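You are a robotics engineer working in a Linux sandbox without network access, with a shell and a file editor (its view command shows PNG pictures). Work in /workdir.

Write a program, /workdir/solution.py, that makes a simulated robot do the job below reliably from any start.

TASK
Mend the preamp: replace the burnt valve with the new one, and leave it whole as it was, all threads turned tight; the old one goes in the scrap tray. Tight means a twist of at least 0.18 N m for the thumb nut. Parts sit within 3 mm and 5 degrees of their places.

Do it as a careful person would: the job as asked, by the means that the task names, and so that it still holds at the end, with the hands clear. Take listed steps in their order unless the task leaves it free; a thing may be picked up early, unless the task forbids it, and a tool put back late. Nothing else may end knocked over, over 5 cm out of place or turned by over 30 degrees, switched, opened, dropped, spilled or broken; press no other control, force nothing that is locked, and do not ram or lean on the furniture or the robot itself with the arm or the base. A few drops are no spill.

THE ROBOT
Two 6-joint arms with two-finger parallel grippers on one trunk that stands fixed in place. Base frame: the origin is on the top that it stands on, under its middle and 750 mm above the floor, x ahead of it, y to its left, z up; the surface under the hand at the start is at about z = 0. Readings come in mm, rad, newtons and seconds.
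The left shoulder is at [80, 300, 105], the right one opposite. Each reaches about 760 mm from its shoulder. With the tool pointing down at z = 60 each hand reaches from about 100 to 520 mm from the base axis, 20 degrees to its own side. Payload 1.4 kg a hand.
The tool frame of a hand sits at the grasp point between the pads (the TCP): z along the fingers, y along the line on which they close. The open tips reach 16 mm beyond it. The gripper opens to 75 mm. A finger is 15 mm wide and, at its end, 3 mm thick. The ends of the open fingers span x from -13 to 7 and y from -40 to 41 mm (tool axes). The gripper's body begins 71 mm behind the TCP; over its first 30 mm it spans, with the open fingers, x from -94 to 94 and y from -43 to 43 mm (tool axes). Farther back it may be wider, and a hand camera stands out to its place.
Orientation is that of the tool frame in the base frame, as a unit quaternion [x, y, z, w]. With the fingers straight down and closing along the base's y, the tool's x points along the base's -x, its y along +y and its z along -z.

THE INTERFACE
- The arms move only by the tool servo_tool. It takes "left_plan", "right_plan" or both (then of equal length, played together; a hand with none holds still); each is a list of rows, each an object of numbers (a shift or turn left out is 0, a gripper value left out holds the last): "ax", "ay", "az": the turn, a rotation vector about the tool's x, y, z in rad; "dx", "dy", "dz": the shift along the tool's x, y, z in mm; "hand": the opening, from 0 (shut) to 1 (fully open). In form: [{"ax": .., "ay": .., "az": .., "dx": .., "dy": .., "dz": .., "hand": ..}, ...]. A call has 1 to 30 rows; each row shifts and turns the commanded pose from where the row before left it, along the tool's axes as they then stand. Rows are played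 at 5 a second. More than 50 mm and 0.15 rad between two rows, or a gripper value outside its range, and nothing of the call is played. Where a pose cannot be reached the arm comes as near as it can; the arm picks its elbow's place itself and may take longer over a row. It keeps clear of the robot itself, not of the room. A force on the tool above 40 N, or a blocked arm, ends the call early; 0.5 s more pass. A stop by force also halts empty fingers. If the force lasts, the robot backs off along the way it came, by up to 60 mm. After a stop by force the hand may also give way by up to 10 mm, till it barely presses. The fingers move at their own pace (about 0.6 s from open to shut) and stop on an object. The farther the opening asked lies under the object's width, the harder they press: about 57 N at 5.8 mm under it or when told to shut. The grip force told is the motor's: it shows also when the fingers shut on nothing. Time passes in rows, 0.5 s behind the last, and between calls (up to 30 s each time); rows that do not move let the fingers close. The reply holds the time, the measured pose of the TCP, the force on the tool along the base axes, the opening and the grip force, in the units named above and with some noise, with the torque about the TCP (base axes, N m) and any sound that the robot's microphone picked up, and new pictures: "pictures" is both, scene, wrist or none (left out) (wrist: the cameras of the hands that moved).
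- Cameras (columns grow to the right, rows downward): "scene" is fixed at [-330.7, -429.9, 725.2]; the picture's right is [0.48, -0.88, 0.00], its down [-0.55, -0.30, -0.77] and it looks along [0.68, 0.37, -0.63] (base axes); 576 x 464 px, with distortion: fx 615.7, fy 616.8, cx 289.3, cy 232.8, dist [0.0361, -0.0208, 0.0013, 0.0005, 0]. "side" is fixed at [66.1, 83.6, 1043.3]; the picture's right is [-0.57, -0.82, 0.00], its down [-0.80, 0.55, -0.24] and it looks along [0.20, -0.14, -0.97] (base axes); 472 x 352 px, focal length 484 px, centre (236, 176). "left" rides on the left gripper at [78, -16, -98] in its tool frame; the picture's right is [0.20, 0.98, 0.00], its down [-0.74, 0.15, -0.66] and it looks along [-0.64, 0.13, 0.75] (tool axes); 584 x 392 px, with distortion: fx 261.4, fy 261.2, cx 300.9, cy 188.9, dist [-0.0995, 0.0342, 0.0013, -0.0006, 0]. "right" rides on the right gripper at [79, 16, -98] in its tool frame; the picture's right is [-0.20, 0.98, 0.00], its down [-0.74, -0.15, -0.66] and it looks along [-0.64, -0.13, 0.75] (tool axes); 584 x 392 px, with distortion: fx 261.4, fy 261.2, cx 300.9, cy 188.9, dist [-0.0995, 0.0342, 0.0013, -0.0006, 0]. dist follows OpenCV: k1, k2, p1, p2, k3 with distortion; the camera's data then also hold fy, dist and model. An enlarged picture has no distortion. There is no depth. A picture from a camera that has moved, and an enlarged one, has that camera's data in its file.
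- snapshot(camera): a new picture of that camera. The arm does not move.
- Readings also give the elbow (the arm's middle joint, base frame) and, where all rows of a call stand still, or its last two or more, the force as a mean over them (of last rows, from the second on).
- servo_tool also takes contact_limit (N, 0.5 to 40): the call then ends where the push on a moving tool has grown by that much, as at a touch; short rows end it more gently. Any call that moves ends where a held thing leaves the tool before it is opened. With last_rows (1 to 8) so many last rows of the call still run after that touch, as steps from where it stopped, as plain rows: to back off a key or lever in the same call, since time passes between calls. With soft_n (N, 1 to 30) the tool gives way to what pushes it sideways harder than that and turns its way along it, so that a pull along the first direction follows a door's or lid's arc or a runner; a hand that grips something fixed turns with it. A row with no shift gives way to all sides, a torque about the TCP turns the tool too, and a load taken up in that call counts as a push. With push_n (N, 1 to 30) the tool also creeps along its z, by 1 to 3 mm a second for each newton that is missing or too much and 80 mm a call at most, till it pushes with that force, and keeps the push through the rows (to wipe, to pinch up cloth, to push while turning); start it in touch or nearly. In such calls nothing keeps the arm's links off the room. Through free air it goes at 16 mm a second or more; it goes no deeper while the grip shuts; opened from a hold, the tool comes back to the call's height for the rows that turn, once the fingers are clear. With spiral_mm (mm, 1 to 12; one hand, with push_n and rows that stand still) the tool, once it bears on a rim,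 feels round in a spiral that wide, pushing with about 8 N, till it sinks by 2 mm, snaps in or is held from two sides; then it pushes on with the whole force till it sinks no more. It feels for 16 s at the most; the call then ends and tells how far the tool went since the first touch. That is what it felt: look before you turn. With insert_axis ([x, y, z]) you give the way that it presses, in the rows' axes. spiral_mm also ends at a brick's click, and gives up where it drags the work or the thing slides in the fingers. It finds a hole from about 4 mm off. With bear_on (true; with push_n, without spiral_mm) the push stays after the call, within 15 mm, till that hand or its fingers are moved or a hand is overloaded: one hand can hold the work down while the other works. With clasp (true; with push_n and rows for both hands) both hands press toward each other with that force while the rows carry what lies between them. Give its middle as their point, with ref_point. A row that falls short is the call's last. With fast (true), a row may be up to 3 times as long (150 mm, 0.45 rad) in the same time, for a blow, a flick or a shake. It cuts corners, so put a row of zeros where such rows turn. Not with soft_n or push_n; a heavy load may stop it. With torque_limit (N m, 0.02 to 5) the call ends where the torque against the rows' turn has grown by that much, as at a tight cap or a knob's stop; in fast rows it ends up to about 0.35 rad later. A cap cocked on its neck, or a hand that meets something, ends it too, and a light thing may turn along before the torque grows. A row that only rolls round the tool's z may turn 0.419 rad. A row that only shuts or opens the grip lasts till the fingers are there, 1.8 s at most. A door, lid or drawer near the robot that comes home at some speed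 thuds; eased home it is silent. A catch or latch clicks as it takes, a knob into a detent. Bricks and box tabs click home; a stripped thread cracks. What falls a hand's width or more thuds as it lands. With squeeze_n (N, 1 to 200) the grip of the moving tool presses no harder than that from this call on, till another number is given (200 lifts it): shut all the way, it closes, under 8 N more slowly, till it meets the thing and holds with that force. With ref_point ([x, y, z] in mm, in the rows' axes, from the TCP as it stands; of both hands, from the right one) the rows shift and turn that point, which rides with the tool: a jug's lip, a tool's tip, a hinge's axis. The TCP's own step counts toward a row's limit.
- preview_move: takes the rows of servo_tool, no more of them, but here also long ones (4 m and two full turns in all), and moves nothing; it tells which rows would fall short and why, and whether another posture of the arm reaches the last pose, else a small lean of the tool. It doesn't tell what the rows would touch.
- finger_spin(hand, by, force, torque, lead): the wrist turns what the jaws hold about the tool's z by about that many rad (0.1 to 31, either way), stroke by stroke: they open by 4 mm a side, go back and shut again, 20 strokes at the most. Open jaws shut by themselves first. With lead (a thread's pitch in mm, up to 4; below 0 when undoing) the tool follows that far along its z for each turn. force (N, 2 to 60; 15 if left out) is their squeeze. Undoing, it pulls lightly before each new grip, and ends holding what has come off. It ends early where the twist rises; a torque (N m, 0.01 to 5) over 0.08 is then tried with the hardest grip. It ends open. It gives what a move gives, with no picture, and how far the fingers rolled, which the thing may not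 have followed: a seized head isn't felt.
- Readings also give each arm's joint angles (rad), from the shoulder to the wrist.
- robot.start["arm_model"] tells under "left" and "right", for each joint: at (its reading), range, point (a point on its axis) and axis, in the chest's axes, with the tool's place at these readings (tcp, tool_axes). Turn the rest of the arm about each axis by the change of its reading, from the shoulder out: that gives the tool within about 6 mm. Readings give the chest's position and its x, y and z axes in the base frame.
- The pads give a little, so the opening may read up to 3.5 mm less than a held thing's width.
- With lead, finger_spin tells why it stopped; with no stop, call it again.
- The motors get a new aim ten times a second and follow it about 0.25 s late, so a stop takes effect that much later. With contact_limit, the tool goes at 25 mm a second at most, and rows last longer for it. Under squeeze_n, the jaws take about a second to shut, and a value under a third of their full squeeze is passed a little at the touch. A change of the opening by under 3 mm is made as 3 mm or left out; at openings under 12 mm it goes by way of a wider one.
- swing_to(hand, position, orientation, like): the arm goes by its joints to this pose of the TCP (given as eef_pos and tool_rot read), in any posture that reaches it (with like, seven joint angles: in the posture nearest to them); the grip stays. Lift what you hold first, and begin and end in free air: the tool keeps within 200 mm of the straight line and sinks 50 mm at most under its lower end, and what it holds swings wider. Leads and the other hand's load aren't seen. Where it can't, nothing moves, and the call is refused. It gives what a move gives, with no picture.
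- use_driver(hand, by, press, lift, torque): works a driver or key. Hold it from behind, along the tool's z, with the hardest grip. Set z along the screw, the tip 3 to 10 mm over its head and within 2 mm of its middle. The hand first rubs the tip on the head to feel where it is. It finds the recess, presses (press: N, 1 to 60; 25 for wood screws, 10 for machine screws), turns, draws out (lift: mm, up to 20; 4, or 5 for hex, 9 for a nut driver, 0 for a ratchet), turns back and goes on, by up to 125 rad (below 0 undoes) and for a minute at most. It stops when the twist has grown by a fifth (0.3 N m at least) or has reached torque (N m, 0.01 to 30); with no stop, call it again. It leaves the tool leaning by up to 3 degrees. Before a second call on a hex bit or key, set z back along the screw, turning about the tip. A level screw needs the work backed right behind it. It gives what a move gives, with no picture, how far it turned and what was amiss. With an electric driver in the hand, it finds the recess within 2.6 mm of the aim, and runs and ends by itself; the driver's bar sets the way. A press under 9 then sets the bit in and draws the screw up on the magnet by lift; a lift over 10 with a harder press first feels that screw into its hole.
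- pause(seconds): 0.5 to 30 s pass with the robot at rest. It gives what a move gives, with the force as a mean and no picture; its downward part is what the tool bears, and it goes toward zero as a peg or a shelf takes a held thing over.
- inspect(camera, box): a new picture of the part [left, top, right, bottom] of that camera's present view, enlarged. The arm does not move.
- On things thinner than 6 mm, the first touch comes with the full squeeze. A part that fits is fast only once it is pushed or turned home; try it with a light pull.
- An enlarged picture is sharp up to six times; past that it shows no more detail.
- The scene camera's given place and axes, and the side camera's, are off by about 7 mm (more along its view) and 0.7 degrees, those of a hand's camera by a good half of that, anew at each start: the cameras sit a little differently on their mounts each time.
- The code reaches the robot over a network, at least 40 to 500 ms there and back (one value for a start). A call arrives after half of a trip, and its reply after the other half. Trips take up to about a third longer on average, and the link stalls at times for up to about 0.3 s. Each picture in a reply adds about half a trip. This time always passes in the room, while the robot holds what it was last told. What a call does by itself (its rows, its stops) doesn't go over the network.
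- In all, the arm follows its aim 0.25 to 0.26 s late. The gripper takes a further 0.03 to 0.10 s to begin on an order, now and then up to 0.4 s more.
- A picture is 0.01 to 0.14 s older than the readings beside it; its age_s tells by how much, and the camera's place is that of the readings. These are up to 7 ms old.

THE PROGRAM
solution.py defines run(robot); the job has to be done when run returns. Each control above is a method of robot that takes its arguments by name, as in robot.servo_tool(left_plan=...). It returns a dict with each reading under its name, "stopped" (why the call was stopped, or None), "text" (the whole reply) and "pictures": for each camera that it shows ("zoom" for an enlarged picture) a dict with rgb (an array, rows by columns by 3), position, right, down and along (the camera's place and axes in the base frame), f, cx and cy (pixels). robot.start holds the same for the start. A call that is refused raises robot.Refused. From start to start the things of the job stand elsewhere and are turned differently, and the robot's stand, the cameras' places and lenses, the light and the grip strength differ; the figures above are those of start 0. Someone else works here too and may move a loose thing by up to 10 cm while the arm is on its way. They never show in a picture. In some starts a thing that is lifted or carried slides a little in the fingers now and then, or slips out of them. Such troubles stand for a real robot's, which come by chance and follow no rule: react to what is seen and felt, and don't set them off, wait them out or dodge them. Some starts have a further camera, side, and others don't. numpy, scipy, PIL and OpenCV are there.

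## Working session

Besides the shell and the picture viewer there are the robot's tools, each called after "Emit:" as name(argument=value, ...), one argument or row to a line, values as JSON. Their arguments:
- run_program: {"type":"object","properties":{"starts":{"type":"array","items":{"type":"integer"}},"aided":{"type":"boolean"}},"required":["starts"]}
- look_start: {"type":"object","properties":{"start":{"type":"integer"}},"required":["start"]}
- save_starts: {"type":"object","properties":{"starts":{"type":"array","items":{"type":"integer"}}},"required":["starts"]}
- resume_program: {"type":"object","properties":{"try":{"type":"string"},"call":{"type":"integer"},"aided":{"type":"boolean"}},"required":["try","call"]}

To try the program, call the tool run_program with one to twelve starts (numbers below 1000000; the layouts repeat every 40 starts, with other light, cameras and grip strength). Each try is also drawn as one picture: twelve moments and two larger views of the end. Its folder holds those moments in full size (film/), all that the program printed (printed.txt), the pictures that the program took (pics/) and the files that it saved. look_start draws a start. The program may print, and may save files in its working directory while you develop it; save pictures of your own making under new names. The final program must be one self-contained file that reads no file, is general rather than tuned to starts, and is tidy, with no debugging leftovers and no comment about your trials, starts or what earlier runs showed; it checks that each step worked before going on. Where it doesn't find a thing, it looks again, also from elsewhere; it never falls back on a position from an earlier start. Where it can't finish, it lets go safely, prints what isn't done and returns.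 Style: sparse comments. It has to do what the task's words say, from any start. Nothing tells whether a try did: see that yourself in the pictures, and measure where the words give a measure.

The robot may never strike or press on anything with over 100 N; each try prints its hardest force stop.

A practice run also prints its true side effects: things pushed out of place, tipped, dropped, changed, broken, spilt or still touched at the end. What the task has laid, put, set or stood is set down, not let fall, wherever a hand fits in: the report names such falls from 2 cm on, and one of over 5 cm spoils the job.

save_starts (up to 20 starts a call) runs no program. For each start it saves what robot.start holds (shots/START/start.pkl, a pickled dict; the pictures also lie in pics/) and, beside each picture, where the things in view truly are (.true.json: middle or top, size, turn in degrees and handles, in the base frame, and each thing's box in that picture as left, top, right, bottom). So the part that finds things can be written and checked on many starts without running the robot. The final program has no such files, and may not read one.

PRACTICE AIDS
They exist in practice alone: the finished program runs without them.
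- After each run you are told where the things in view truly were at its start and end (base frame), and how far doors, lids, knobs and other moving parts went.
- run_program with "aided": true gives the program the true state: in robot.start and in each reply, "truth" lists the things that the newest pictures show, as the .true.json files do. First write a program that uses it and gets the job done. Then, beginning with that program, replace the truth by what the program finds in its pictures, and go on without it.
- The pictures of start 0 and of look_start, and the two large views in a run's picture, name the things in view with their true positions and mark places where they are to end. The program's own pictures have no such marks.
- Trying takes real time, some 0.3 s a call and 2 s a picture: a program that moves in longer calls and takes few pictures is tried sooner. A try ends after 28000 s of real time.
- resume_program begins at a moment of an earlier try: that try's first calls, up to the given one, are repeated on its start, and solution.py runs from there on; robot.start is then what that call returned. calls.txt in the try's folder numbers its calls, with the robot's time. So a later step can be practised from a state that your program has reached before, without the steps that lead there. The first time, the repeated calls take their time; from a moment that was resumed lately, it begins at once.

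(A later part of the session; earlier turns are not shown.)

View /workdir/v/a.png

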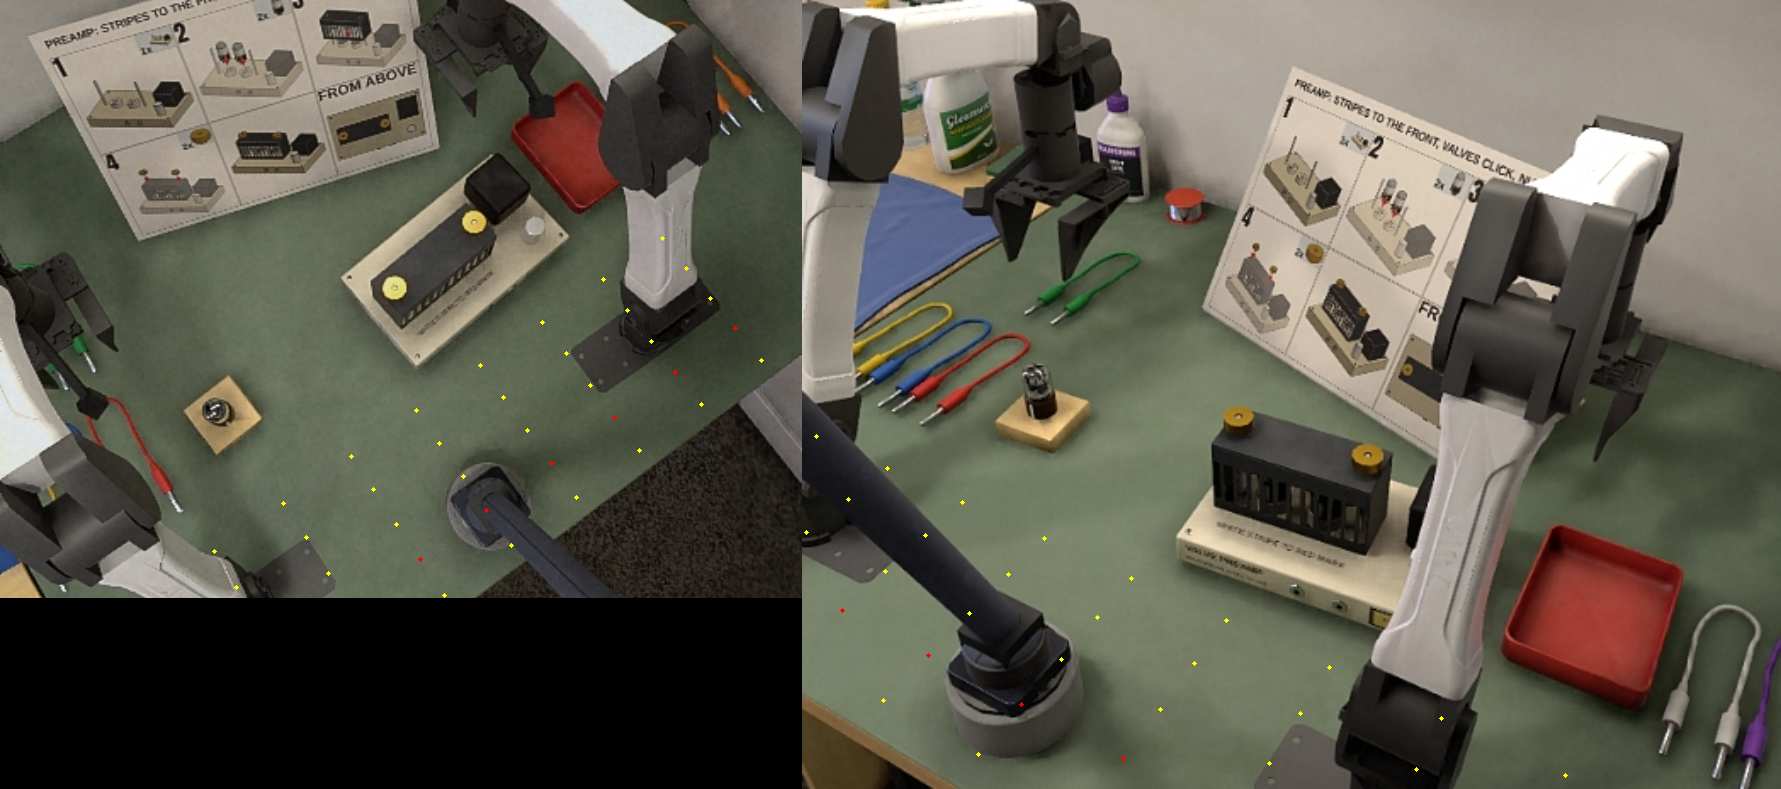

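```bash
cd /workdir && wc -l src/*.py && cat mk.sh && cat src/v1.py
```

```text
   228 src/a0.py
   274 src/a1.py
   278 src/a1_016.py
    69 src/dbg.py
    80 src/devlib.py
    39 src/e1.py
    47 src/e2.py
    33 src/e3.py
    31 src/e4.py
    28 src/e5.py
    35 src/e6.py
     1 src/e7.py
    33 src/e8.py
    23 src/e9.py
   271 src/j0.py
   930 src/j1.py
   647 src/j1_014.py
   732 src/j1_016.py
   757 src/j1_mid.py
   381 src/v0.py
   400 src/v1.py
   383 src/v1_016.py
  5700 total
cat src/v1.py src/a1.py src/dbg.py src/j1.py src/$1.py > solution.py; python3 -m py_compile solution.py; date
from contextlib import suppress

import cv2
import numpy as np
from scipy.ndimage import gaussian_filter1d
from scipy.optimize import least_squares
from scipy.spatial.transform import Rotation

rad = np.radians
X, Y, Z = np.eye(3)


# ---------------------------------------------------------------- poses

def pose(p=(0, 0, 0), turn=(0, 0, 0)):
    T = np.eye(4)
    T[:3, :3] = cv2.Rodrigues(np.array(turn, float))[0]
    T[:3, 3] = p
    return T


def inv(T):
    out = np.eye(4)
    out[:3, :3] = T[:3, :3].T
    out[:3, 3] = -T[:3, :3].T @ T[:3, 3]
    return out


def apply(T, P):
    return np.asarray(P, float) @ T[:3, :3].T + T[:3, 3]


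def turn_of(T):
    return Rotation.from_matrix(T[:3, :3]).as_rotvec()


def yaw_of(T):
    return np.arctan2(T[1, 0], T[0, 0])


def wrap(a, period=2 * np.pi):
    return (a + period / 2) % period - period / 2


def unit(v):
    return v / np.maximum(np.linalg.norm(v, axis=-1, keepdims=True), 1e-9)


def norm(v):
    return float(np.linalg.norm(v))


def frame(axes, p):
    T = np.eye(4)
    T[:3, :3] = Rotation.from_matrix(np.column_stack(axes)).as_matrix()
    T[:3, 3] = p
    return T


# ---------------------------------------------------------------- pictures

class Picture:
    def __init__(self, data):
        self.rgb = data['rgb'].astype(np.float32)
        self.size = np.array(self.rgb.shape[1::-1])
        self.f = np.array([data['f'], data.get('fy', data['f'])])
        self.c = np.array([data['cx'], data['cy']]) - 0.5
        self.dist = np.array(data.get('dist', np.zeros(5)), float)
        self.stated = frame([data['right'], data['down'], data['along']], data['position'])
        self.hidden = np.zeros(self.rgb.shape[:2], np.uint8)

    def project(self, P):
        z = np.maximum(P[..., 2], 1.0)
        x, y = np.clip(P[..., 0] / z, -3, 3), np.clip(P[..., 1] / z, -3, 3)
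        k1, k2, p1, p2 = self.dist[:4]
        r = x * x + y * y
        k = 1 + k1 * r + k2 * r * r
        u = x * k + 2 * p1 * x * y + p2 * (r + 2 * x * x)
        v = y * k + p1 * (r + 2 * y * y) + 2 * p2 * x * y
        return np.stack([u, v], -1) * self.f + self.c

    def rays(self, uv):
        K = np.array([[self.f[0], 0, self.c[0]], [0, self.f[1], self.c[1]], [0, 0, 1]])
        xy = cv2.undistortPoints(np.array(uv, float).reshape(-1, 1, 2), K, self.dist).reshape(-1, 2)
        return np.column_stack([xy, np.ones(len(xy))])

    def shows(self, uv, border=2):
        inside = ((uv >= border) & (uv <= self.size - 1 - border)).all(-1)
        ij = np.clip(np.rint(uv), 0, self.size - 1).astype(int)
        return inside & (self.hidden[ij[..., 1], ij[..., 0]] == 0)

    def sample(self, uv, image=None):
        image = self.rgb if image is None else image
        flat = uv.reshape(-1, 2).astype(np.float32)
        padded = np.pad(flat, ((0, -len(flat) % 256 or 256), (0, 0))).reshape(-1, 256, 2)
        out = cv2.remap(image, padded, None, cv2.INTER_LINEAR, borderMode=cv2.BORDER_REPLICATE)
        return out.reshape(-1, *image.shape[2:])[:len(flat)].reshape(*uv.shape[:-1], *image.shape[2:])

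    def hide(self, P, margin=3):
        hull = cv2.convexHull(np.rint(self.project(P)).astype(np.int32))
        cv2.fillConvexPoly(self.hidden, hull, 1)
        cv2.polylines(self.hidden, [hull], True, 1, 2 * margin)


# ---------------------------------------------------------------- outlines
# An outline is an array with a row for each edge point: the point, the edge's direction,
# a point on its inner side, and the colour by which that side exceeds the other (zero: any).

ANY = (0, 0, 0)
DARK = (-0.4, -0.4, -0.2)
LIGHT = (0.7, 0.2, 0.1)
BRASS = (0.6, 0, -1.0)
WOOD = (0.9, 0.1, -0.6)
RED = (0.9, -0.9, 0)


def edge(P, D, inner, colour):
    return np.hstack(np.broadcast_arrays(P, D, np.array(inner, float), np.array(colour, float)))


def line(a, b, inner, colour, step=4.0, n=None):
    a, b = np.array(a, float), np.array(b, float)
    n = n or max(2, int(norm(b - a) / step))
    return edge(a + (b - a) * ((np.arange(n) + 0.5) / n)[:, None], unit(b - a), inner, colour)


class Box:
    def __init__(self, low, high, colour, r=0.0, creases=False, brim=False, foot=True):
        self.low, self.high = np.array(low, float), np.array(high, float)
        self.colour, self.r, self.creases, self.brim, self.foot = colour, r, creases, brim, foot

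    def outline(self, eye):
        mid, half = (self.low + self.high) / 2, (self.high - self.low) / 2 - self.r
        parts = []
        for k in range(3):
            i, j = (k + 1) % 3, (k + 2) % 3
            for si, sj in ((1, 1), (1, -1), (-1, 1), (-1, -1)):
                ni, nj, along = si * np.eye(3)[i], sj * np.eye(3)[j], np.eye(3)[k]
                if not self.foot and (ni + nj)[2] < 0:
                    continue
                core = mid + ni * half[i] + nj * half[j]
                a, b = (eye - core) @ ni, (eye - core) @ nj
                both = min(a, b) > max(self.r, 0.12 * max(a, b))
                if (a > self.r) != (b > self.r):
                    side, inner, colour = ni * abs(b) + nj * abs(a), mid, self.colour
                elif both and self.creases:
                    side, inner, colour = ni + nj, mid, ANY
                elif both and self.brim and (ni + nj)[2] > 0:
                    side, inner, colour = ni + nj - 0.65 * Z, mid + Z * (half[2] + self.r), LIGHT
                else:
                    continue
                core, reach = core + self.r * unit(side), along * (half[k] - 1)
                parts.append(line(core - reach, core + reach, inner, colour))
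        return np.vstack(parts) if parts else np.zeros((0, 12))

    def span(self, P, V):
        V = np.where(np.abs(V) < 1e-9, 1e-9, V)
        a, b = (self.low + 0.2 - P) / V, (self.high - 0.2 - P) / V
        return np.minimum(a, b).max(-1), np.maximum(a, b).min(-1)

    def gap(self, P):
        out = np.maximum(self.low - P, P - self.high)
        return np.linalg.norm(np.maximum(out, 0), axis=-1) + np.minimum(out.max(-1), 0)

    def points(self):
        sides = [np.linspace(a, b, int((b - a) / 30) + 2) for a, b in zip(self.low, self.high)]
        return np.stack(np.meshgrid(*sides), -1).reshape(-1, 3)


class Cylinder:
    def __init__(self, x, y, r, z0, z1, colour, top=True, foot=True, sides=True):
        self.at, self.r, self.z0, self.z1 = np.array([x, y, 0.0]), r, z0, z1
        self.colour, self.top, self.foot, self.sides = colour, top, foot, sides

    def outline(self, eye):
        to_eye = (eye - self.at)[:2]
        facing = np.arctan2(to_eye[1], to_eye[0])
        limb = np.arccos(min(1.0, self.r / max(norm(to_eye), 1e-6)))
        mid = self.at + Z * (self.z0 + self.z1) / 2
        a = np.linspace(-np.pi, np.pi, max(12, int(self.r * 3)), endpoint=False)
        out = np.column_stack([np.cos(a), np.sin(a), 0 * a])
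        ring, tangent = self.at + self.r * out, np.cross(Z, out)
        near = np.abs(wrap(a - facing)) < limb
        parts = [np.zeros((0, 12))]
        for z, wanted, seen in ((self.z1, self.top, eye[2] > self.z1), (self.z0, self.foot, eye[2] < self.z0)):
            if wanted:
                rim = near != seen
                parts.append(edge(ring[rim] + Z * z, tangent[rim], mid, self.colour))
                if seen:
                    parts.append(edge(ring[near] + Z * z, tangent[near], mid, ANY))
        if self.sides and limb > 0.5:
            for b in (facing - limb, facing + limb):
                p = self.at + self.r * np.array([np.cos(b), np.sin(b), 0])
                parts.append(line(p + Z * self.z0, p + Z * self.z1, mid, self.colour, 2.5))
        return np.vstack(parts)

    def span(self, P, V):
        p, v = (P - self.at)[..., :2], V[..., :2]
        a = np.maximum((v * v).sum(-1), 1e-12)
        b = (p * v).sum(-1) / a
        disc = b * b - ((p * p).sum(-1) - (self.r - 0.2) ** 2) / a
        root = np.sqrt(np.maximum(disc, 0))
        vz = np.where(np.abs(V[..., 2]) < 1e-9, 1e-9, V[..., 2])
        lo, hi = (self.z0 + 0.2 - P[..., 2]) / vz, (self.z1 - 0.2 - P[..., 2]) / vz
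        return np.maximum(-b - root, np.minimum(lo, hi)), np.minimum(-b + root, np.maximum(lo, hi))

    def gap(self, P):
        out = np.stack([np.linalg.norm((P - self.at)[..., :2], axis=-1) - self.r,
                        np.maximum(self.z0 - P[..., 2], P[..., 2] - self.z1)], -1)
        return np.linalg.norm(np.maximum(out, 0), axis=-1) + np.minimum(out.max(-1), 0)

    def points(self):
        return np.array([self.at + (self.r * np.cos(a), self.r * np.sin(a), z)
                         for a in np.arange(12) * np.pi / 6 for z in (self.z0, self.z1)])


class Dome:
    """The upper half of a ball round the point at height z."""

    def __init__(self, z, r, colour):
        self.at, self.r, self.colour = Z * z, r, colour

    def outline(self, eye):
        sight, near = unit(eye - self.at), self.r / norm(eye - self.at)
        across = unit(np.cross(sight, Z + 1e-6 * X))
        a = np.linspace(-np.pi, np.pi, int(self.r * 3), endpoint=False)[:, None]
        out = np.cos(a) * across + np.sin(a) * np.cross(sight, across)
        P = self.at + self.r * (near * sight + np.sqrt(max(0, 1 - near ** 2)) * out)
        return edge(P, np.cross(sight, out), self.at, self.colour)[P[:, 2] > self.at[2]]

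    def span(self, P, V):
        return Cylinder(0, 0, 0.8 * self.r, self.at[2], self.at[2] + 0.6 * self.r, ANY).span(P, V)


class Placed:
    def __init__(self, solid, T):
        self.solid, self.T, self.back = solid, T, inv(T)

    def outline(self, eye):
        rows = self.solid.outline(apply(self.back, eye))
        return np.hstack([apply(self.T, rows[:, :3]), rows[:, 3:6] @ self.back[:3, :3],
                          apply(self.T, rows[:, 6:9]), rows[:, 9:]])

    def span(self, P, V):
        return self.solid.span(apply(self.back, P), V @ self.T[:3, :3])

    def gap(self, P):
        return self.solid.gap(apply(self.back, P))


def clearance(P, solids):
    return np.min([solid.gap(P).min(-1) for solid in solids], axis=0)


def blocked(P, eye, solids):
    V = eye - P
    out = np.zeros(P.shape[:-1], bool)
    for solid in solids:
        enter, leave = solid.span(P, V)
        out |= (enter < leave) & (leave > 0.004) & (enter < 1)
    return out


def shape(solids, screens=()):
    """The outline of these solids as a function of the eye's place."""
    def outline(eye):
        parts = []
        for solid in solids:
            rows = solid.outline(eye)
            others = [s for s in list(solids) + list(screens) if s is not solid]
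            parts.append(rows[~blocked(rows[:, :3], eye, others)])
        return np.vstack(parts)
    return outline


def drawn(pic, rows, T):
    """The pixels of an outline's points and its outward normals there."""
    P = apply(T, rows[:, :3])
    uv = pic.project(P)
    along = unit(pic.project(P + 0.5 * rows[:, 3:6] @ T[:3, :3].T) - uv)
    normal = along[:, ::-1] * (1, -1)
    inward = pic.project(P + 0.5 * unit(apply(T, rows[:, 6:9]) - P)) - uv
    return uv, normal * -np.sign((inward * normal).sum(1) + 1e-12)[:, None]


def in_picture(pic, rows, T):
    uv, normal = drawn(pic, rows, T)
    keep = (apply(T, rows[:, :3])[:, 2] > 15) & pic.shows(uv)
    return rows[keep], uv[keep], normal[keep]


def response(slope, colour):
    signed = -(slope * colour).sum(-1)
    return np.where((colour != 0).any(-1), signed, np.linalg.norm(slope, axis=-1) * 0.58)


def seek_edges(pic, rows, uv, normal, reach):
    """For each edge point, how far along its normal the picture has that edge, and how clearly."""
    s = np.arange(-reach - 3, reach + 3.01, 0.5)
    across = normal[:, ::-1] * (1, -1)
    grid = uv[:, None] + normal[:, None] * s[:, None]
    profile = sum(pic.sample(grid + k * across[:, None]) for k in (-1.2, 0, 1.2)) / 3
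    slope = 2 * gaussian_filter1d(profile, 1.6, axis=1, order=1)
    strength = response(slope, rows[:, None, 9:])
    peak = (strength >= np.roll(strength, 1, 1)) & (strength > np.roll(strength, -1, 1)) & (np.abs(s) <= reach)
    merit = np.where(peak, np.sqrt(np.maximum(strength, 0)) * np.exp(-0.6 * (s / reach) ** 2), 0)
    k, i = np.clip(merit.argmax(1), 1, len(s) - 2), np.arange(len(uv))
    a, b, c = strength[i, k - 1], strength[i, k], strength[i, k + 1]
    offset = s[k] + 0.25 * np.clip((a - c) / np.minimum(a - 2 * b + c, -1e-6), -1, 1)
    return offset, np.where(merit[i, k] > 0, np.clip((b - 1.5) / 6, 0, 1), 0)


class Fit:
    def __init__(self, T, share, count, nearby=None):
        self.T, self.share, self.count, self.nearby = T, share, count, nearby


def fit(pic, outline, T0, mm, deg, pivot=np.eye(4), reaches=(8, 6, 4, 3, 2, 2), start=None):
    """Pose of a thing in the camera's frame. It is expected within mm and deg (in the pivot's frame) of T0."""
    stiff = 1 / np.r_[np.broadcast_to(mm, 3), np.broadcast_to(rad(deg), 3)] ** 2
    base, back = T0 @ pivot, inv(pivot)
    place = lambda x: base @ pose(x[:3], x[3:]) @ back
    moved = inv(base) @ (T0 if start is None else start) @ pivot
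    x = np.r_[moved[:3, 3], turn_of(moved)]
    steps = np.diag([0.05] * 3 + [5e-4] * 3)
    for reach in reaches:
        T = place(x)
        rows, uv, normal = in_picture(pic, outline(inv(T)[:3, 3]), T)
        if len(rows) < 8:
            return Fit(T, 0.0, 0)
        miss, weight = seek_edges(pic, rows, uv, normal, reach)
        J = np.column_stack([((pic.project(apply(place(x + d), rows[:, :3])) - uv) * normal).sum(1) / d.sum()
                             for d in steps])
        dx = np.zeros(6)
        for width in np.geomspace(reach, max(0.4, reach / 5), 6):
            w = weight / (1 + ((miss - J @ dx) / width) ** 2) ** 2
            dx = np.linalg.solve(J.T @ (J * w[:, None]) + np.diag(stiff), J.T @ (w * miss) - stiff * x)
        x = x + dx
    slack = np.maximum(1.0, 0.35 * pic.f[0] / apply(T, rows[:, :3])[:, 2])
    good = (weight > 0.15) & (np.abs(miss - J @ dx) < slack)
    per_pixel = np.linalg.cholesky(np.linalg.inv(J.T @ J / len(J) + 9 * np.diag(stiff)))
    return Fit(place(x), good.mean(), int(good.sum()), lambda pixels: place(x + per_pixel @ pixels))


def shifted(pic, outline, T, reach, best=3):
    """Turns of the view, up to reach pixels, that lay the outline on the picture's edges."""
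    rows, uv, normal = in_picture(pic, outline(inv(T)[:3, 3]), T)
    if len(rows) < 8:
        return [T]
    pick = slice(None, None, len(rows) // 250 + 1)
    rows, uv, normal = rows[pick], uv[pick], normal[pick]
    soft = cv2.GaussianBlur(np.sqrt(pic.rgb), (0, 0), 1.6)
    s = np.arange(-reach, reach + 1, 2.0)
    grid = np.stack(np.meshgrid(s, s), -1)[:, :, None] + uv
    slope = pic.sample(grid + 1.5 * normal, soft) - pic.sample(grid - 1.5 * normal, soft)
    score = (np.clip(response(slope, rows[:, 9:]), -0.5, 1.2) * pic.shows(grid)).mean(-1).astype(np.float32)
    peaks = np.argwhere(score == cv2.dilate(score, np.ones((5, 5))))
    peaks = sorted(peaks, key=lambda ij: -score[tuple(ij)])[:best]
    centre = uv.mean(0)
    out = []
    for i, j in peaks:
        a, b = unit(pic.rays([centre, centre + (s[j], s[i])]))
        out.append(pose(turn=np.cross(a, b)) @ T)
    return out


def match(pic, outline, T0, mm, deg, reach=12, pivot=np.eye(4)):
    """The best fit from several starts; while it is poor, from yet more starts round it."""
    refine = lambda T: fit(pic, outline, T0, mm, deg, pivot, start=T)
    best = max(map(refine, [T0] + shifted(pic, outline, T0, reach, 2 + reach // 20)), key=lambda f: f.count)
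    for pixels in np.random.default_rng(0).normal(0, 4, (40, 6)):
        if best.count and best.share < 0.85:
            best = max(best, refine(best.nearby(pixels)), key=lambda f: f.count)
    return best


def search(pic, camera, outline, poses, tiles, step=6.0):
    """These poses shifted over a level square, that many tiles of 15 steps wide; the likeliest first."""
    soft = cv2.GaussianBlur(np.sqrt(pic.rgb), (0, 0), 2.7)
    square = lambda n, pitch: np.stack(np.meshgrid(*[(np.arange(n) - (n - 1) / 2) * pitch] * 2, 0), -1).reshape(-1, 3)
    view, shifts, found = inv(camera), square(15, step), []
    for T in (pose(tile) @ T for tile in square(tiles, 15 * step) for T in poses):
        rows = outline(apply(inv(T), camera[:3, 3]))
        rows = rows[::len(rows) // 70 + 1]
        normal = drawn(pic, rows, view @ T)[1] * 4.2
        uv = pic.project(apply(view, apply(T, rows[:, :3]) + shifts[:, None]))
        slope = pic.sample(uv + normal, soft) - pic.sample(uv - normal, soft)
        clear = np.clip(response(slope, rows[:, 9:]) * np.where(rows[:, 9:].any(1), 1, 0.4), -1, 2)
        shown = pic.shows(uv)
        score = (clear * shown).sum(1) / (0.7 * shown.sum(1) + 0.3 * len(rows) + 1e-6)
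        found += [(score[k], pose(shifts[k]) @ T) for k in np.argsort(-score)[:8]]
    return [T for _, T in sorted(found, key=lambda f: -f[0])]


def distinct(poses, count, differ):
    out = []
    for T in poses:
        if len(out) < count and all(differ(T, U) for U in out):
            out.append(T)
    return out
```

```bash
cd /workdir && cat src/a1.py && cat src/dbg.py && cat src/e7.py src/e9.py
```

```text
# ---------------------------------------------------------------- the arms

# A finger's outline in the tool frame, with the jaws shut; the left hand is the mirror image.
FINGERS = np.array([
    [[5.6, -23.7, -69.9], [7.0, -22.2, -49.8], [7.3, -6.7, -13.2], [7.2, -2.1, 13.0],
     [6.5, 0.1, 14.7], [-5.9, 0.5, 13.1], [-45.0, -1.5, -30.4]],
    [[6.3, 25.7, -62.1], [6.6, 25.5, -54.9], [6.6, 7.9, -12.9], [6.4, 3.2, 13.6],
     [6.0, 0.6, 16.5], [-8.6, 0.0, 10.3], [-45.0, 2.2, -30.3]]])
FINGER_EDGES = ((1, 2), (2, 3), (3, 5), (5, 6), (2, 6), (1, 6), (4, 7), (6, 8), (5, 7))
RAILS = np.array([[[6.6, -11.5, -64.6], [6.6, -5.5, -64.6]], [[-0.7, 6.0, -71.2], [-0.5, 24.0, -71.3]]])
MOUNTS = {'right': pose([78.6, 16.3, -98.3], rad([-29.51, -36.24, 96.81])),
          'left': pose([78.6, -16.3, -98.7], rad([-34.34, -27.98, 74.72]))}
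OPEN = 75.0
TIP = 15.0
STICTION = rad([0.4, 0.8, 0.8, 0.5, 0.5, 0.6])
LAG = rad([0.28, 0.6, 0.62, 0.4, 0.38, 0.45])
STIFFNESS = np.array([80.0, 80, 80, 10, 10, 10])
SHAKE = (1.5, -1.35, 1.2, -1.05, 0.95, -0.85, 0.75, -0.65, 0.55, -0.45, 0.3, 0)


class Trouble(Exception):
    """A step has gone wrong and may be tried again."""


class Stuck(Exception):
    """The job cannot be finished."""


def hand_pose(p, yaw, lean=0.0, toward=None):
    """Fingers down at p, the camera looking along yaw; the fingers lean toward that bearing."""
    toward = yaw if toward is None else toward
    return pose(p, lean * np.array([np.sin(toward), -np.cos(toward), 0])) @ pose(turn=Z * yaw) @ pose(turn=Y * np.pi)


def blend(A, B, share):
    out = A @ pose(turn=turn_of(inv(A) @ B) * share)
    out[:3, 3] = A[:3, 3] + (B[:3, 3] - A[:3, 3]) * share
    return out


class Arm:
    def __init__(self, robot, side, readings):
        self.robot, self.side, self.readings = robot, side, readings
        model, chest = robot.start['arm_model'][side], np.array(robot.start['chest position'])
        self.used = [i for i, axis in enumerate(model['axis']) if norm(axis) > 0.5]
        self.zero = np.array(model['at'])[self.used]
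        self.low, self.high = (np.array(model['range'])[self.used] + rad([1.2, -1.2])).T
        self.pivots = np.array(model['point'])[self.used] + chest
        self.axes = unit(np.array(model['axis'])[self.used])
        self.home = frame(model['tool_axes'], np.array(model['tcp']) + chest)
        self.mirror = np.array([1, 1 if side == 'right' else -1, 1])
        self.mount, self.lens = MOUNTS[side], Picture(robot.start['pictures'][side])
        self.offset = np.zeros(6)
        self.aim, self.holds, self.sightings = self.q, 0.0, []

    def read(self, name):
        return np.array(self.readings[f'{self.side}_{name}'])

    q = property(lambda self: self.read('joint angles')[self.used])
    width = property(lambda self: float(self.read('width')))
    tool = T = property(lambda self: self.forward(self.q + self.offset))
    camera = property(lambda self: self.tool @ self.mount)

    def chain(self, q):
        T, points, axes = np.eye(4), [], []
        for point, axis, angle in zip(self.pivots, self.axes, q - self.zero):
            points.append(apply(T, point))
            axes.append(T[:3, :3] @ axis)
            T = T @ pose(point, axis * angle) @ pose(-point)
        return T @ self.home, np.array(points), np.array(axes)

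    def forward(self, q):
        return self.chain(q)[0]

    def solve(self, T, near=None, point=(0, 0, 0)):
        """Motor angles for the true pose T. At a joint's end the point keeps its place and the tool leans."""
        q = np.clip(self.aim if near is None else near, self.low, self.high)
        for _ in range(40):
            now, points, axes = self.chain(q + self.offset)
            p = apply(now, point)
            miss = np.r_[apply(T, point) - p, 25 * turn_of(T @ inv(now))]
            J = np.vstack([np.cross(axes, p - points).T, 25 * axes.T])
            free = np.ones(6, bool)
            for _ in range(3):
                step = np.linalg.solve((J * free).T @ (J * free) + 2 * np.eye(6), (J * free).T @ miss)
                free &= ~(((q <= self.low) & (step < 0)) | ((q >= self.high) & (step > 0)))
            before, q = q, np.clip(q + step * min(1, 0.35 / (np.abs(step).max() + 1e-12)), self.low, self.high)
            if np.abs(q - before).max() < 2e-5:
                break
        return q

    def shortfall(self, T):
        """How far the arm stays from T: degrees of lean, and as many again for each mm."""
        off = inv(T) @ self.forward(self.solve(T, self.zero) + self.offset)
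        return np.degrees(norm(turn_of(off))) + norm(off[:3, 3])

    def call(self, name, **options):
        reply = getattr(self.robot, name)(**options)
        self.readings.update({k: v for k, v in reply.items() if k.startswith(('left_', 'right_'))})
        return reply

    def play(self, aims, opening=None, **options):
        """Lead the motors' aim through these joint angles, after setting the jaws; returns the last reply."""
        rows = [] if opening is None else [{'hand': float(np.clip(opening / OPEN, 0, 1))}]
        T, pace = self.forward(self.aim), 3 if options.get('fast') else 1
        for q in aims:
            goal = self.forward(q)
            whole = inv(T) @ goal
            n = int(max(norm(whole[:3, 3]) / 48, norm(turn_of(whole)) / 0.146) / pace) + 1
            for after in [blend(T, goal, k / n) for k in range(1, n)] + [goal]:
                step, T = inv(T) @ after, after
                rows.append(dict(zip(('dx', 'dy', 'dz', 'ax', 'ay', 'az'),
                                     np.r_[step[:3, 3], turn_of(step)].tolist())))
            self.aim = q
        if opening:
            self.holds = 0.0
        for k in range(0, len(rows), 30):
            reply = self.call('servo_tool', **{f'{self.side}_plan': rows[k:k + 30]}, **options)
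            reply['cut'] = bool(reply['stopped']) or 'out of reach' in reply['text']
            if reply['cut']:
                self.aim = self.q
                break
        if self.holds and reply['stopped']:
            self.call('pause', seconds=1)
        if self.width < self.holds - 8:
            self.holds = 0.0
            raise Trouble('a thing slipped out of the fingers')
        if reply['cut'] and 'torque_limit' not in options:
            raise Trouble(f'the {self.side} arm is stopped on its way')
        return reply

    def route(self, poses, step=30.0, turn=0.13, point=(0, 0, 0), since=None):
        """Joint angles along straight lines through these true poses."""
        q, T, out = self.q, self.tool if since is None else since, []
        for goal in poses:
            whole = inv(T) @ goal
            n = int(max(norm(whole[:3, 3]) / step, norm(turn_of(whole)) / turn)) + 1
            for k in range(1, n + 1):
                q = self.solve(blend(T, goal, k / n), q, point)
                out.append(q)
            T = goal
        return out

    def led(self, path):
        """The aims that make the motors follow this path despite their friction."""
        out, before, lead = [], self.q, np.clip((self.aim - self.q) / LAG, -1, 1)
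        for q in path:
            lead = np.clip(lead + (q - before) / rad(0.1), -1, 1)
            out.append(np.clip(q + lead * LAG, self.low - rad(0.9), self.high + rad(0.9)))
            before = q
        return out

    def move(self, *poses, step=30.0, turn=0.13, point=(0, 0, 0), free=True, **options):
        """Follow the poses. In free air, what the joints miss is put down to their sag."""
        path = self.route(poses, step, turn, point)
        reply = self.play(self.led(path), **options)
        if free and not reply['cut']:
            log('miss %.1f' % norm((self.forward(path[-1] + self.offset) - self.tool)[:3, 3]))  #D
            if norm((self.forward(path[-1] + self.offset) - self.tool)[:3, 3]) > 25:
                raise Trouble(f'the {self.side} hand is held up by something')
            self.aim = self.aim + 0.35 * np.clip(self.q - path[-1], -STICTION, STICTION)
        return reply

    def press(self, T, force):
        """Hold the pose, bear straight down with about this force and ease off again."""
        q = self.solve(T, self.q)
        tool, points, axes = self.chain(q + self.offset)
        push = -np.cross(axes, tool[:3, 3] - points)[:, 2] * force / 1000 / STIFFNESS
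        shares = (0, 0.2, 0.4, 0.55, 0.7, 0.8, 0.9, 1, 1, 1, 1, 0.8, 0.6, 0.4, 0.2, 0.1)
        return self.play([np.clip(q + push * share, self.low, self.high) for share in shares])

    def settle(self, T, within=0.8, tries=4, point=(0, 0, 0)):
        """Shake the joints down on to T; returns the distance that is left."""
        goal = self.solve(T, point=point)
        for k in range(tries):
            self.play([np.clip(goal + STICTION * a * (1, 1, -1, 1, 1, 1), self.low - rad(0.9),
                               self.high + rad(0.9)) for a in SHAKE])
            miss = norm(apply(self.tool, point) - apply(self.forward(goal + self.offset), point))
            if miss < within:
                break
            self.aim = self.aim + (0.9 if miss > 2 else 0.5) * (self.q - goal)
        return miss

    def grip(self, opening, squeeze=200):
        return self.play([], opening, squeeze_n=squeeze)

    def bearing(self, p):
        return np.arctan2(*(np.array(p) - self.pivots[0])[1::-1])

    def box(self, P, zoom):
        """The part of the picture, smaller by zoom, around a point in the camera's frame."""
        half = self.lens.size / zoom / 2
        centre = np.clip(self.lens.project(np.array(P)), half, self.lens.size - half)
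        return np.r_[centre - half, centre + half]

    def fingers(self):
        return (FINGERS + np.array([-1, 1])[:, None, None] * Y * self.width / 2) * self.mirror

    def points(self, opening):
        """Points all over the hand, in the tool frame."""
        parts = [Box((-94, -43, -101), (94, 43, -71), ANY).points(), Box((-50, -62, -75), (10, 62, -66), ANY).points()]
        for finger, side in zip(FINGERS, (-1, 1)):
            corners = np.vstack([finger, [[7, 0, -66], [-45, 0, -66]]]) + side * Y * opening / 2
            parts += [np.linspace(corners[i], corners[j], 7) for i, j in FINGER_EDGES]
        return np.vstack(parts) * self.mirror

    def picture(self, box=None):
        if box is None:
            reply = self.robot.snapshot(camera=self.side)
        else:
            reply = self.robot.inspect(camera=self.side, box=[int(v) for v in box])
        return Picture(next(iter(reply['pictures'].values())))

    def masked(self, pic, load=()):
        """Mark where the hand and its load hide the view."""
        parts = [np.array([[7, -62, -64], [7, 40, -64], [0, 62, -70], [25, 62, -100], [25, -62, -100]]) * self.mirror]
        for finger in self.fingers():
            y = finger[4, 1]
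            parts += [np.vstack([finger[2:], [7, y, -13]]),
                      np.vstack([finger[[0, 1, 2, 6]], [7, y, -13], [7, y, -70], [-45, y, -70], [6, finger[0, 1], -72]])]
        pic.hidden[:] = 0
        for points in parts + [apply(thing.at, thing.points) for thing in load]:
            pic.hide(apply(inv(self.mount), points))
        return pic

    def find_camera(self):
        """Measure how the camera sits on its mount from the outline of the open fingers."""
        parts = [line(a, b, a - 20 * Z, DARK, 1.2) for a, b in RAILS * self.mirror]
        for finger in self.fingers():
            parts += [line(a, b, finger.mean(0), DARK, 2.2) for a, b in zip(finger, finger[1:])]
        rows = np.vstack(parts)
        pic, stated = self.picture(), inv(MOUNTS[self.side])
        starts = []
        for depth in (-7, 0, 7):
            for T in shifted(pic, lambda eye: rows, pose(Z * depth) @ stated, 20, 2):
                starts.append(pose(apply(T, (0, 0, -25)) - apply(stated, (0, 0, -25))) @ stated)
        best = max((fit(pic, lambda eye: rows, stated, 12, 0.8, pose(MOUNTS[self.side][:3, 3]),
                        (10, 8, 6, 4, 3, 2, 2), T) for T in starts), key=lambda f: f.count)
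        self.mount = inv(best.T)
        return best.share

    def calibrate(self, name, seen):
        """Find the joints' offsets that make all views of the things on the table agree."""
        if any(name == known and np.abs(q - self.q).max() < 0.08 for known, q, _ in self.sightings[-1:]):
            return
        self.sightings = self.sightings[-13:] + [(name, self.q, self.mount @ seen)]

        def misses(degrees):
            out, before = [degrees / (1, 1, 1, 4, 4, 4)], {}
            for known, q, S in self.sightings:
                tool = self.forward(q + rad(degrees))
                yaw = yaw_of(tool @ S)
                p = tool[:3, 3] - apply(pose(turn=Z * yaw), inv(S)[:3, 3])
                out.append(np.r_[(tool @ S)[:2, 2] / rad(0.8), p[2] / 2])
                if known in before:
                    out.append(np.r_[(p - before[known][0])[:2] / 2.5, wrap(yaw - before[known][1], np.pi / 2) / rad(0.6)])
                before[known] = p, yaw
            return np.concatenate(out)

        rough = least_squares(misses, np.degrees(self.offset), loss='soft_l1', max_nfev=8).x
        self.offset = rad(least_squares(misses, rough, loss='cauchy', f_scale=2, max_nfev=6).x)

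    def level(self, seen, height=0.0):
        """Correct the joints' offsets by a thing that stands upright; returns where it stands."""
        loose = np.array([1.0, 1.0, 1.0, 2.0, 1.5, 1.0])
        for _ in range(3):
            T, points, axes = self.chain(self.q + self.offset)
            thing = T @ self.mount @ seen
            miss = np.r_[np.cross(thing[:3, 2], Z)[:2], height - thing[2, 3]]
            J = np.vstack([axes[:, :2].T, np.cross(axes, thing[:3, 3] - points)[:, 2]]) * loose
            self.offset = self.offset + loose * (np.linalg.pinv(J) @ miss)
        return self.camera @ seen


# ---- development only
import pickle,time,os,json
np.set_printoptions(precision=2,suppress=True,linewidth=220)
T00=time.time()
def log(*a):
    with open('log.txt','a') as f: print(*a,file=f)
_call=Arm.call
NCALL=[0]
def _dcall(self,name,**kw):
    r=_call(self,name,**kw);NCALL[0]+=1
    extra=[l for l in r['text'].split('\n') if not l.startswith(('left_','right_','t:','chest','left joints','right joints','stops so far'))]
    o=' '.join(f"{k[:5]}={len(v) if k.endswith('plan') else v}" for k,v in kw.items() if v is not False)
    if self.side+'_width' in r: log(' ',NCALL[0],o,'t',r['t'],'rt %d'%(time.time()-T00),self.tool[:3,3].round(1),'F',self.read('contact_force'),'T',self.read('ft_torque'),'w',self.width,self.read('finger_force'),'lag',np.degrees(self.aim-self.q).round(1),r['stopped'] or '',extra or '')
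    if self.side+'_width' in r:
        with open('calls.jsonl','a') as f: f.write(json.dumps(dict(n=NCALL[0],side=self.side,q=self.q.tolist(),aim=self.aim.tolist(),F=self.read('contact_force').tolist(),T=self.read('ft_torque').tolist(),cut=bool(r['stopped'])))+'\n')
    return r
Arm.call=_dcall
_pic=Arm.picture
TAG=[''];NPIC=[0]
def _dpic(self,box=None):
    p=_pic(self,box);NCALL[0]+=1
    d={k:v for k,v in p.__dict__.items()}
    d['rgb']=cv2.imencode('.png',p.rgb.astype(np.uint8))[1];d['hidden']=cv2.imencode('.png',p.hidden)[1]
    p.index=NPIC[0];NPIC[0]+=1
    with open('pics.pkl','ab') as f: pickle.dump(dict(tag=TAG[0],pic=d,side=self.side,q=self.q,offset=self.offset.copy(),mount=self.mount,tool=self.tool,width=self.width,call=NCALL[0]),f)
    return p
Arm.picture=_dpic
def note(pic,name,T,outline=None):
    with open('fits.pkl','ab') as f: pickle.dump((pic.index,name,(T,outline(inv(T)[:3,3]) if outline else None),cv2.imencode('.png',pic.hidden)[1]),f)
def tru(arm,names=('thumb nut','valve cage','valve','burnt valve','preamp','valve holder','scrap tray'),camera='scene'):
    r=arm.robot.snapshot(camera=camera);NCALL[0]+=1
    log('  TRUTH',[(t['name'],t['centre'],t['yaw'],t['tilt']) for t in r.get('truth',[]) if t['name'] in names])
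class _P(pickle.Pickler):
    def persistent_id(self,o):
        if o is self.robot: return 'robot'
        if isinstance(o,type) and globals().get(o.__name__) is o: return o.__name__
class _U(pickle.Unpickler):
    def persistent_load(self,k): return self.robot if k=='robot' else globals()[k]
def _flat(o,seen):
    if type(o).__name__ in ('Job','Arm','Picture','Thing','Part','Nut','Valve','Box','Cylinder','Placed','Dome') :
        if id(o) in seen: return ('@ref',id(o))
        seen[id(o)]=1
        return ('@obj',id(o),type(o).__name__,{k:_flat(v,seen) for k,v in o.__dict__.items() if k!='robot'})
    if isinstance(o,list): return [_flat(v,seen) for v in o]
    if isinstance(o,dict): return {k:_flat(v,seen) for k,v in o.items() if k not in('pictures','truth')}
    return o
def _unflat(o,seen,robot):
    if isinstance(o,tuple) and o and isinstance(o[0],str) and o[0]=='@ref': return seen[o[1]]
    if isinstance(o,tuple) and o and isinstance(o[0],str) and o[0]=='@obj':
        x=object.__new__(globals()[o[2]]);seen[o[1]]=x;x.robot=robot
        x.__dict__.update({k:_unflat(v,seen,robot) for k,v in o[3].items()});return x
    if isinstance(o,list): return [_unflat(v,seen,robot) for v in o]
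    if isinstance(o,dict): return {k:_unflat(v,seen,robot) for k,v in o.items()}
    return o
def checkpoint(job,name):
    TAG[0]=name;log('CHECK',name,'call',NCALL[0])
    pickle.dump((_flat(job,{}),NCALL[0]),open(f'ck_{name}.pkl','wb'))
def restore(robot,path):
    o,NCALL[0]=pickle.load(open(path,'rb'));job=_unflat(o,{},robot)
    job.right.readings=job.left.readings
    return job
def guarded(f):
    def run(robot):
        try: f(robot)
        except Exception as e:
            import traceback;log(traceback.format_exc());print('EXC',repr(e)[:150])
    return run
run=guarded(run)
PLAN=[];RNG=[None]
_travel=Job.travel
def _dtravel(self,arm,goal,opening=None):
    load=self.load(arm)
    if not(load and arm.holds and TAG[0] in PLAN): return _travel(self,arm,goal,opening)
    PLAN.remove(TAG[0])
    def part(*poses,**o):
        path=arm.route(poses,10);k=int(len(path)*RNG[0].uniform(0.1,1))+1
        arm.play(arm.led(path[:k][::-1][::3][::-1]))
    arm.move=part
    try: _travel(self,arm,goal,opening)
    finally: del arm.move
    p=load[0].T[:3,3].round();arm.grip(min(75,arm.width+12));arm.holds=0;arm.call('pause',seconds=1.5)
    print('DROP',TAG[0],load[0].name,p);log('DROP',TAG[0],load[0].name,p)
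    raise Trouble('let go on purpose')
Job.travel=_dtravel
_run=run
@guarded
def run(robot):
    rng=RNG[0]=np.random.default_rng(int(robot.start['right_eef_pos'][0]*1000+robot.start['left_eef_pos'][2]*77))
    PLAN[:]=[str(rng.choice(['nut0','nut1'])),str(rng.choice(['open','laid'])),str(rng.choice(['caged','tight1']))]
    log('PLAN',PLAN)
    _run(robot)
```

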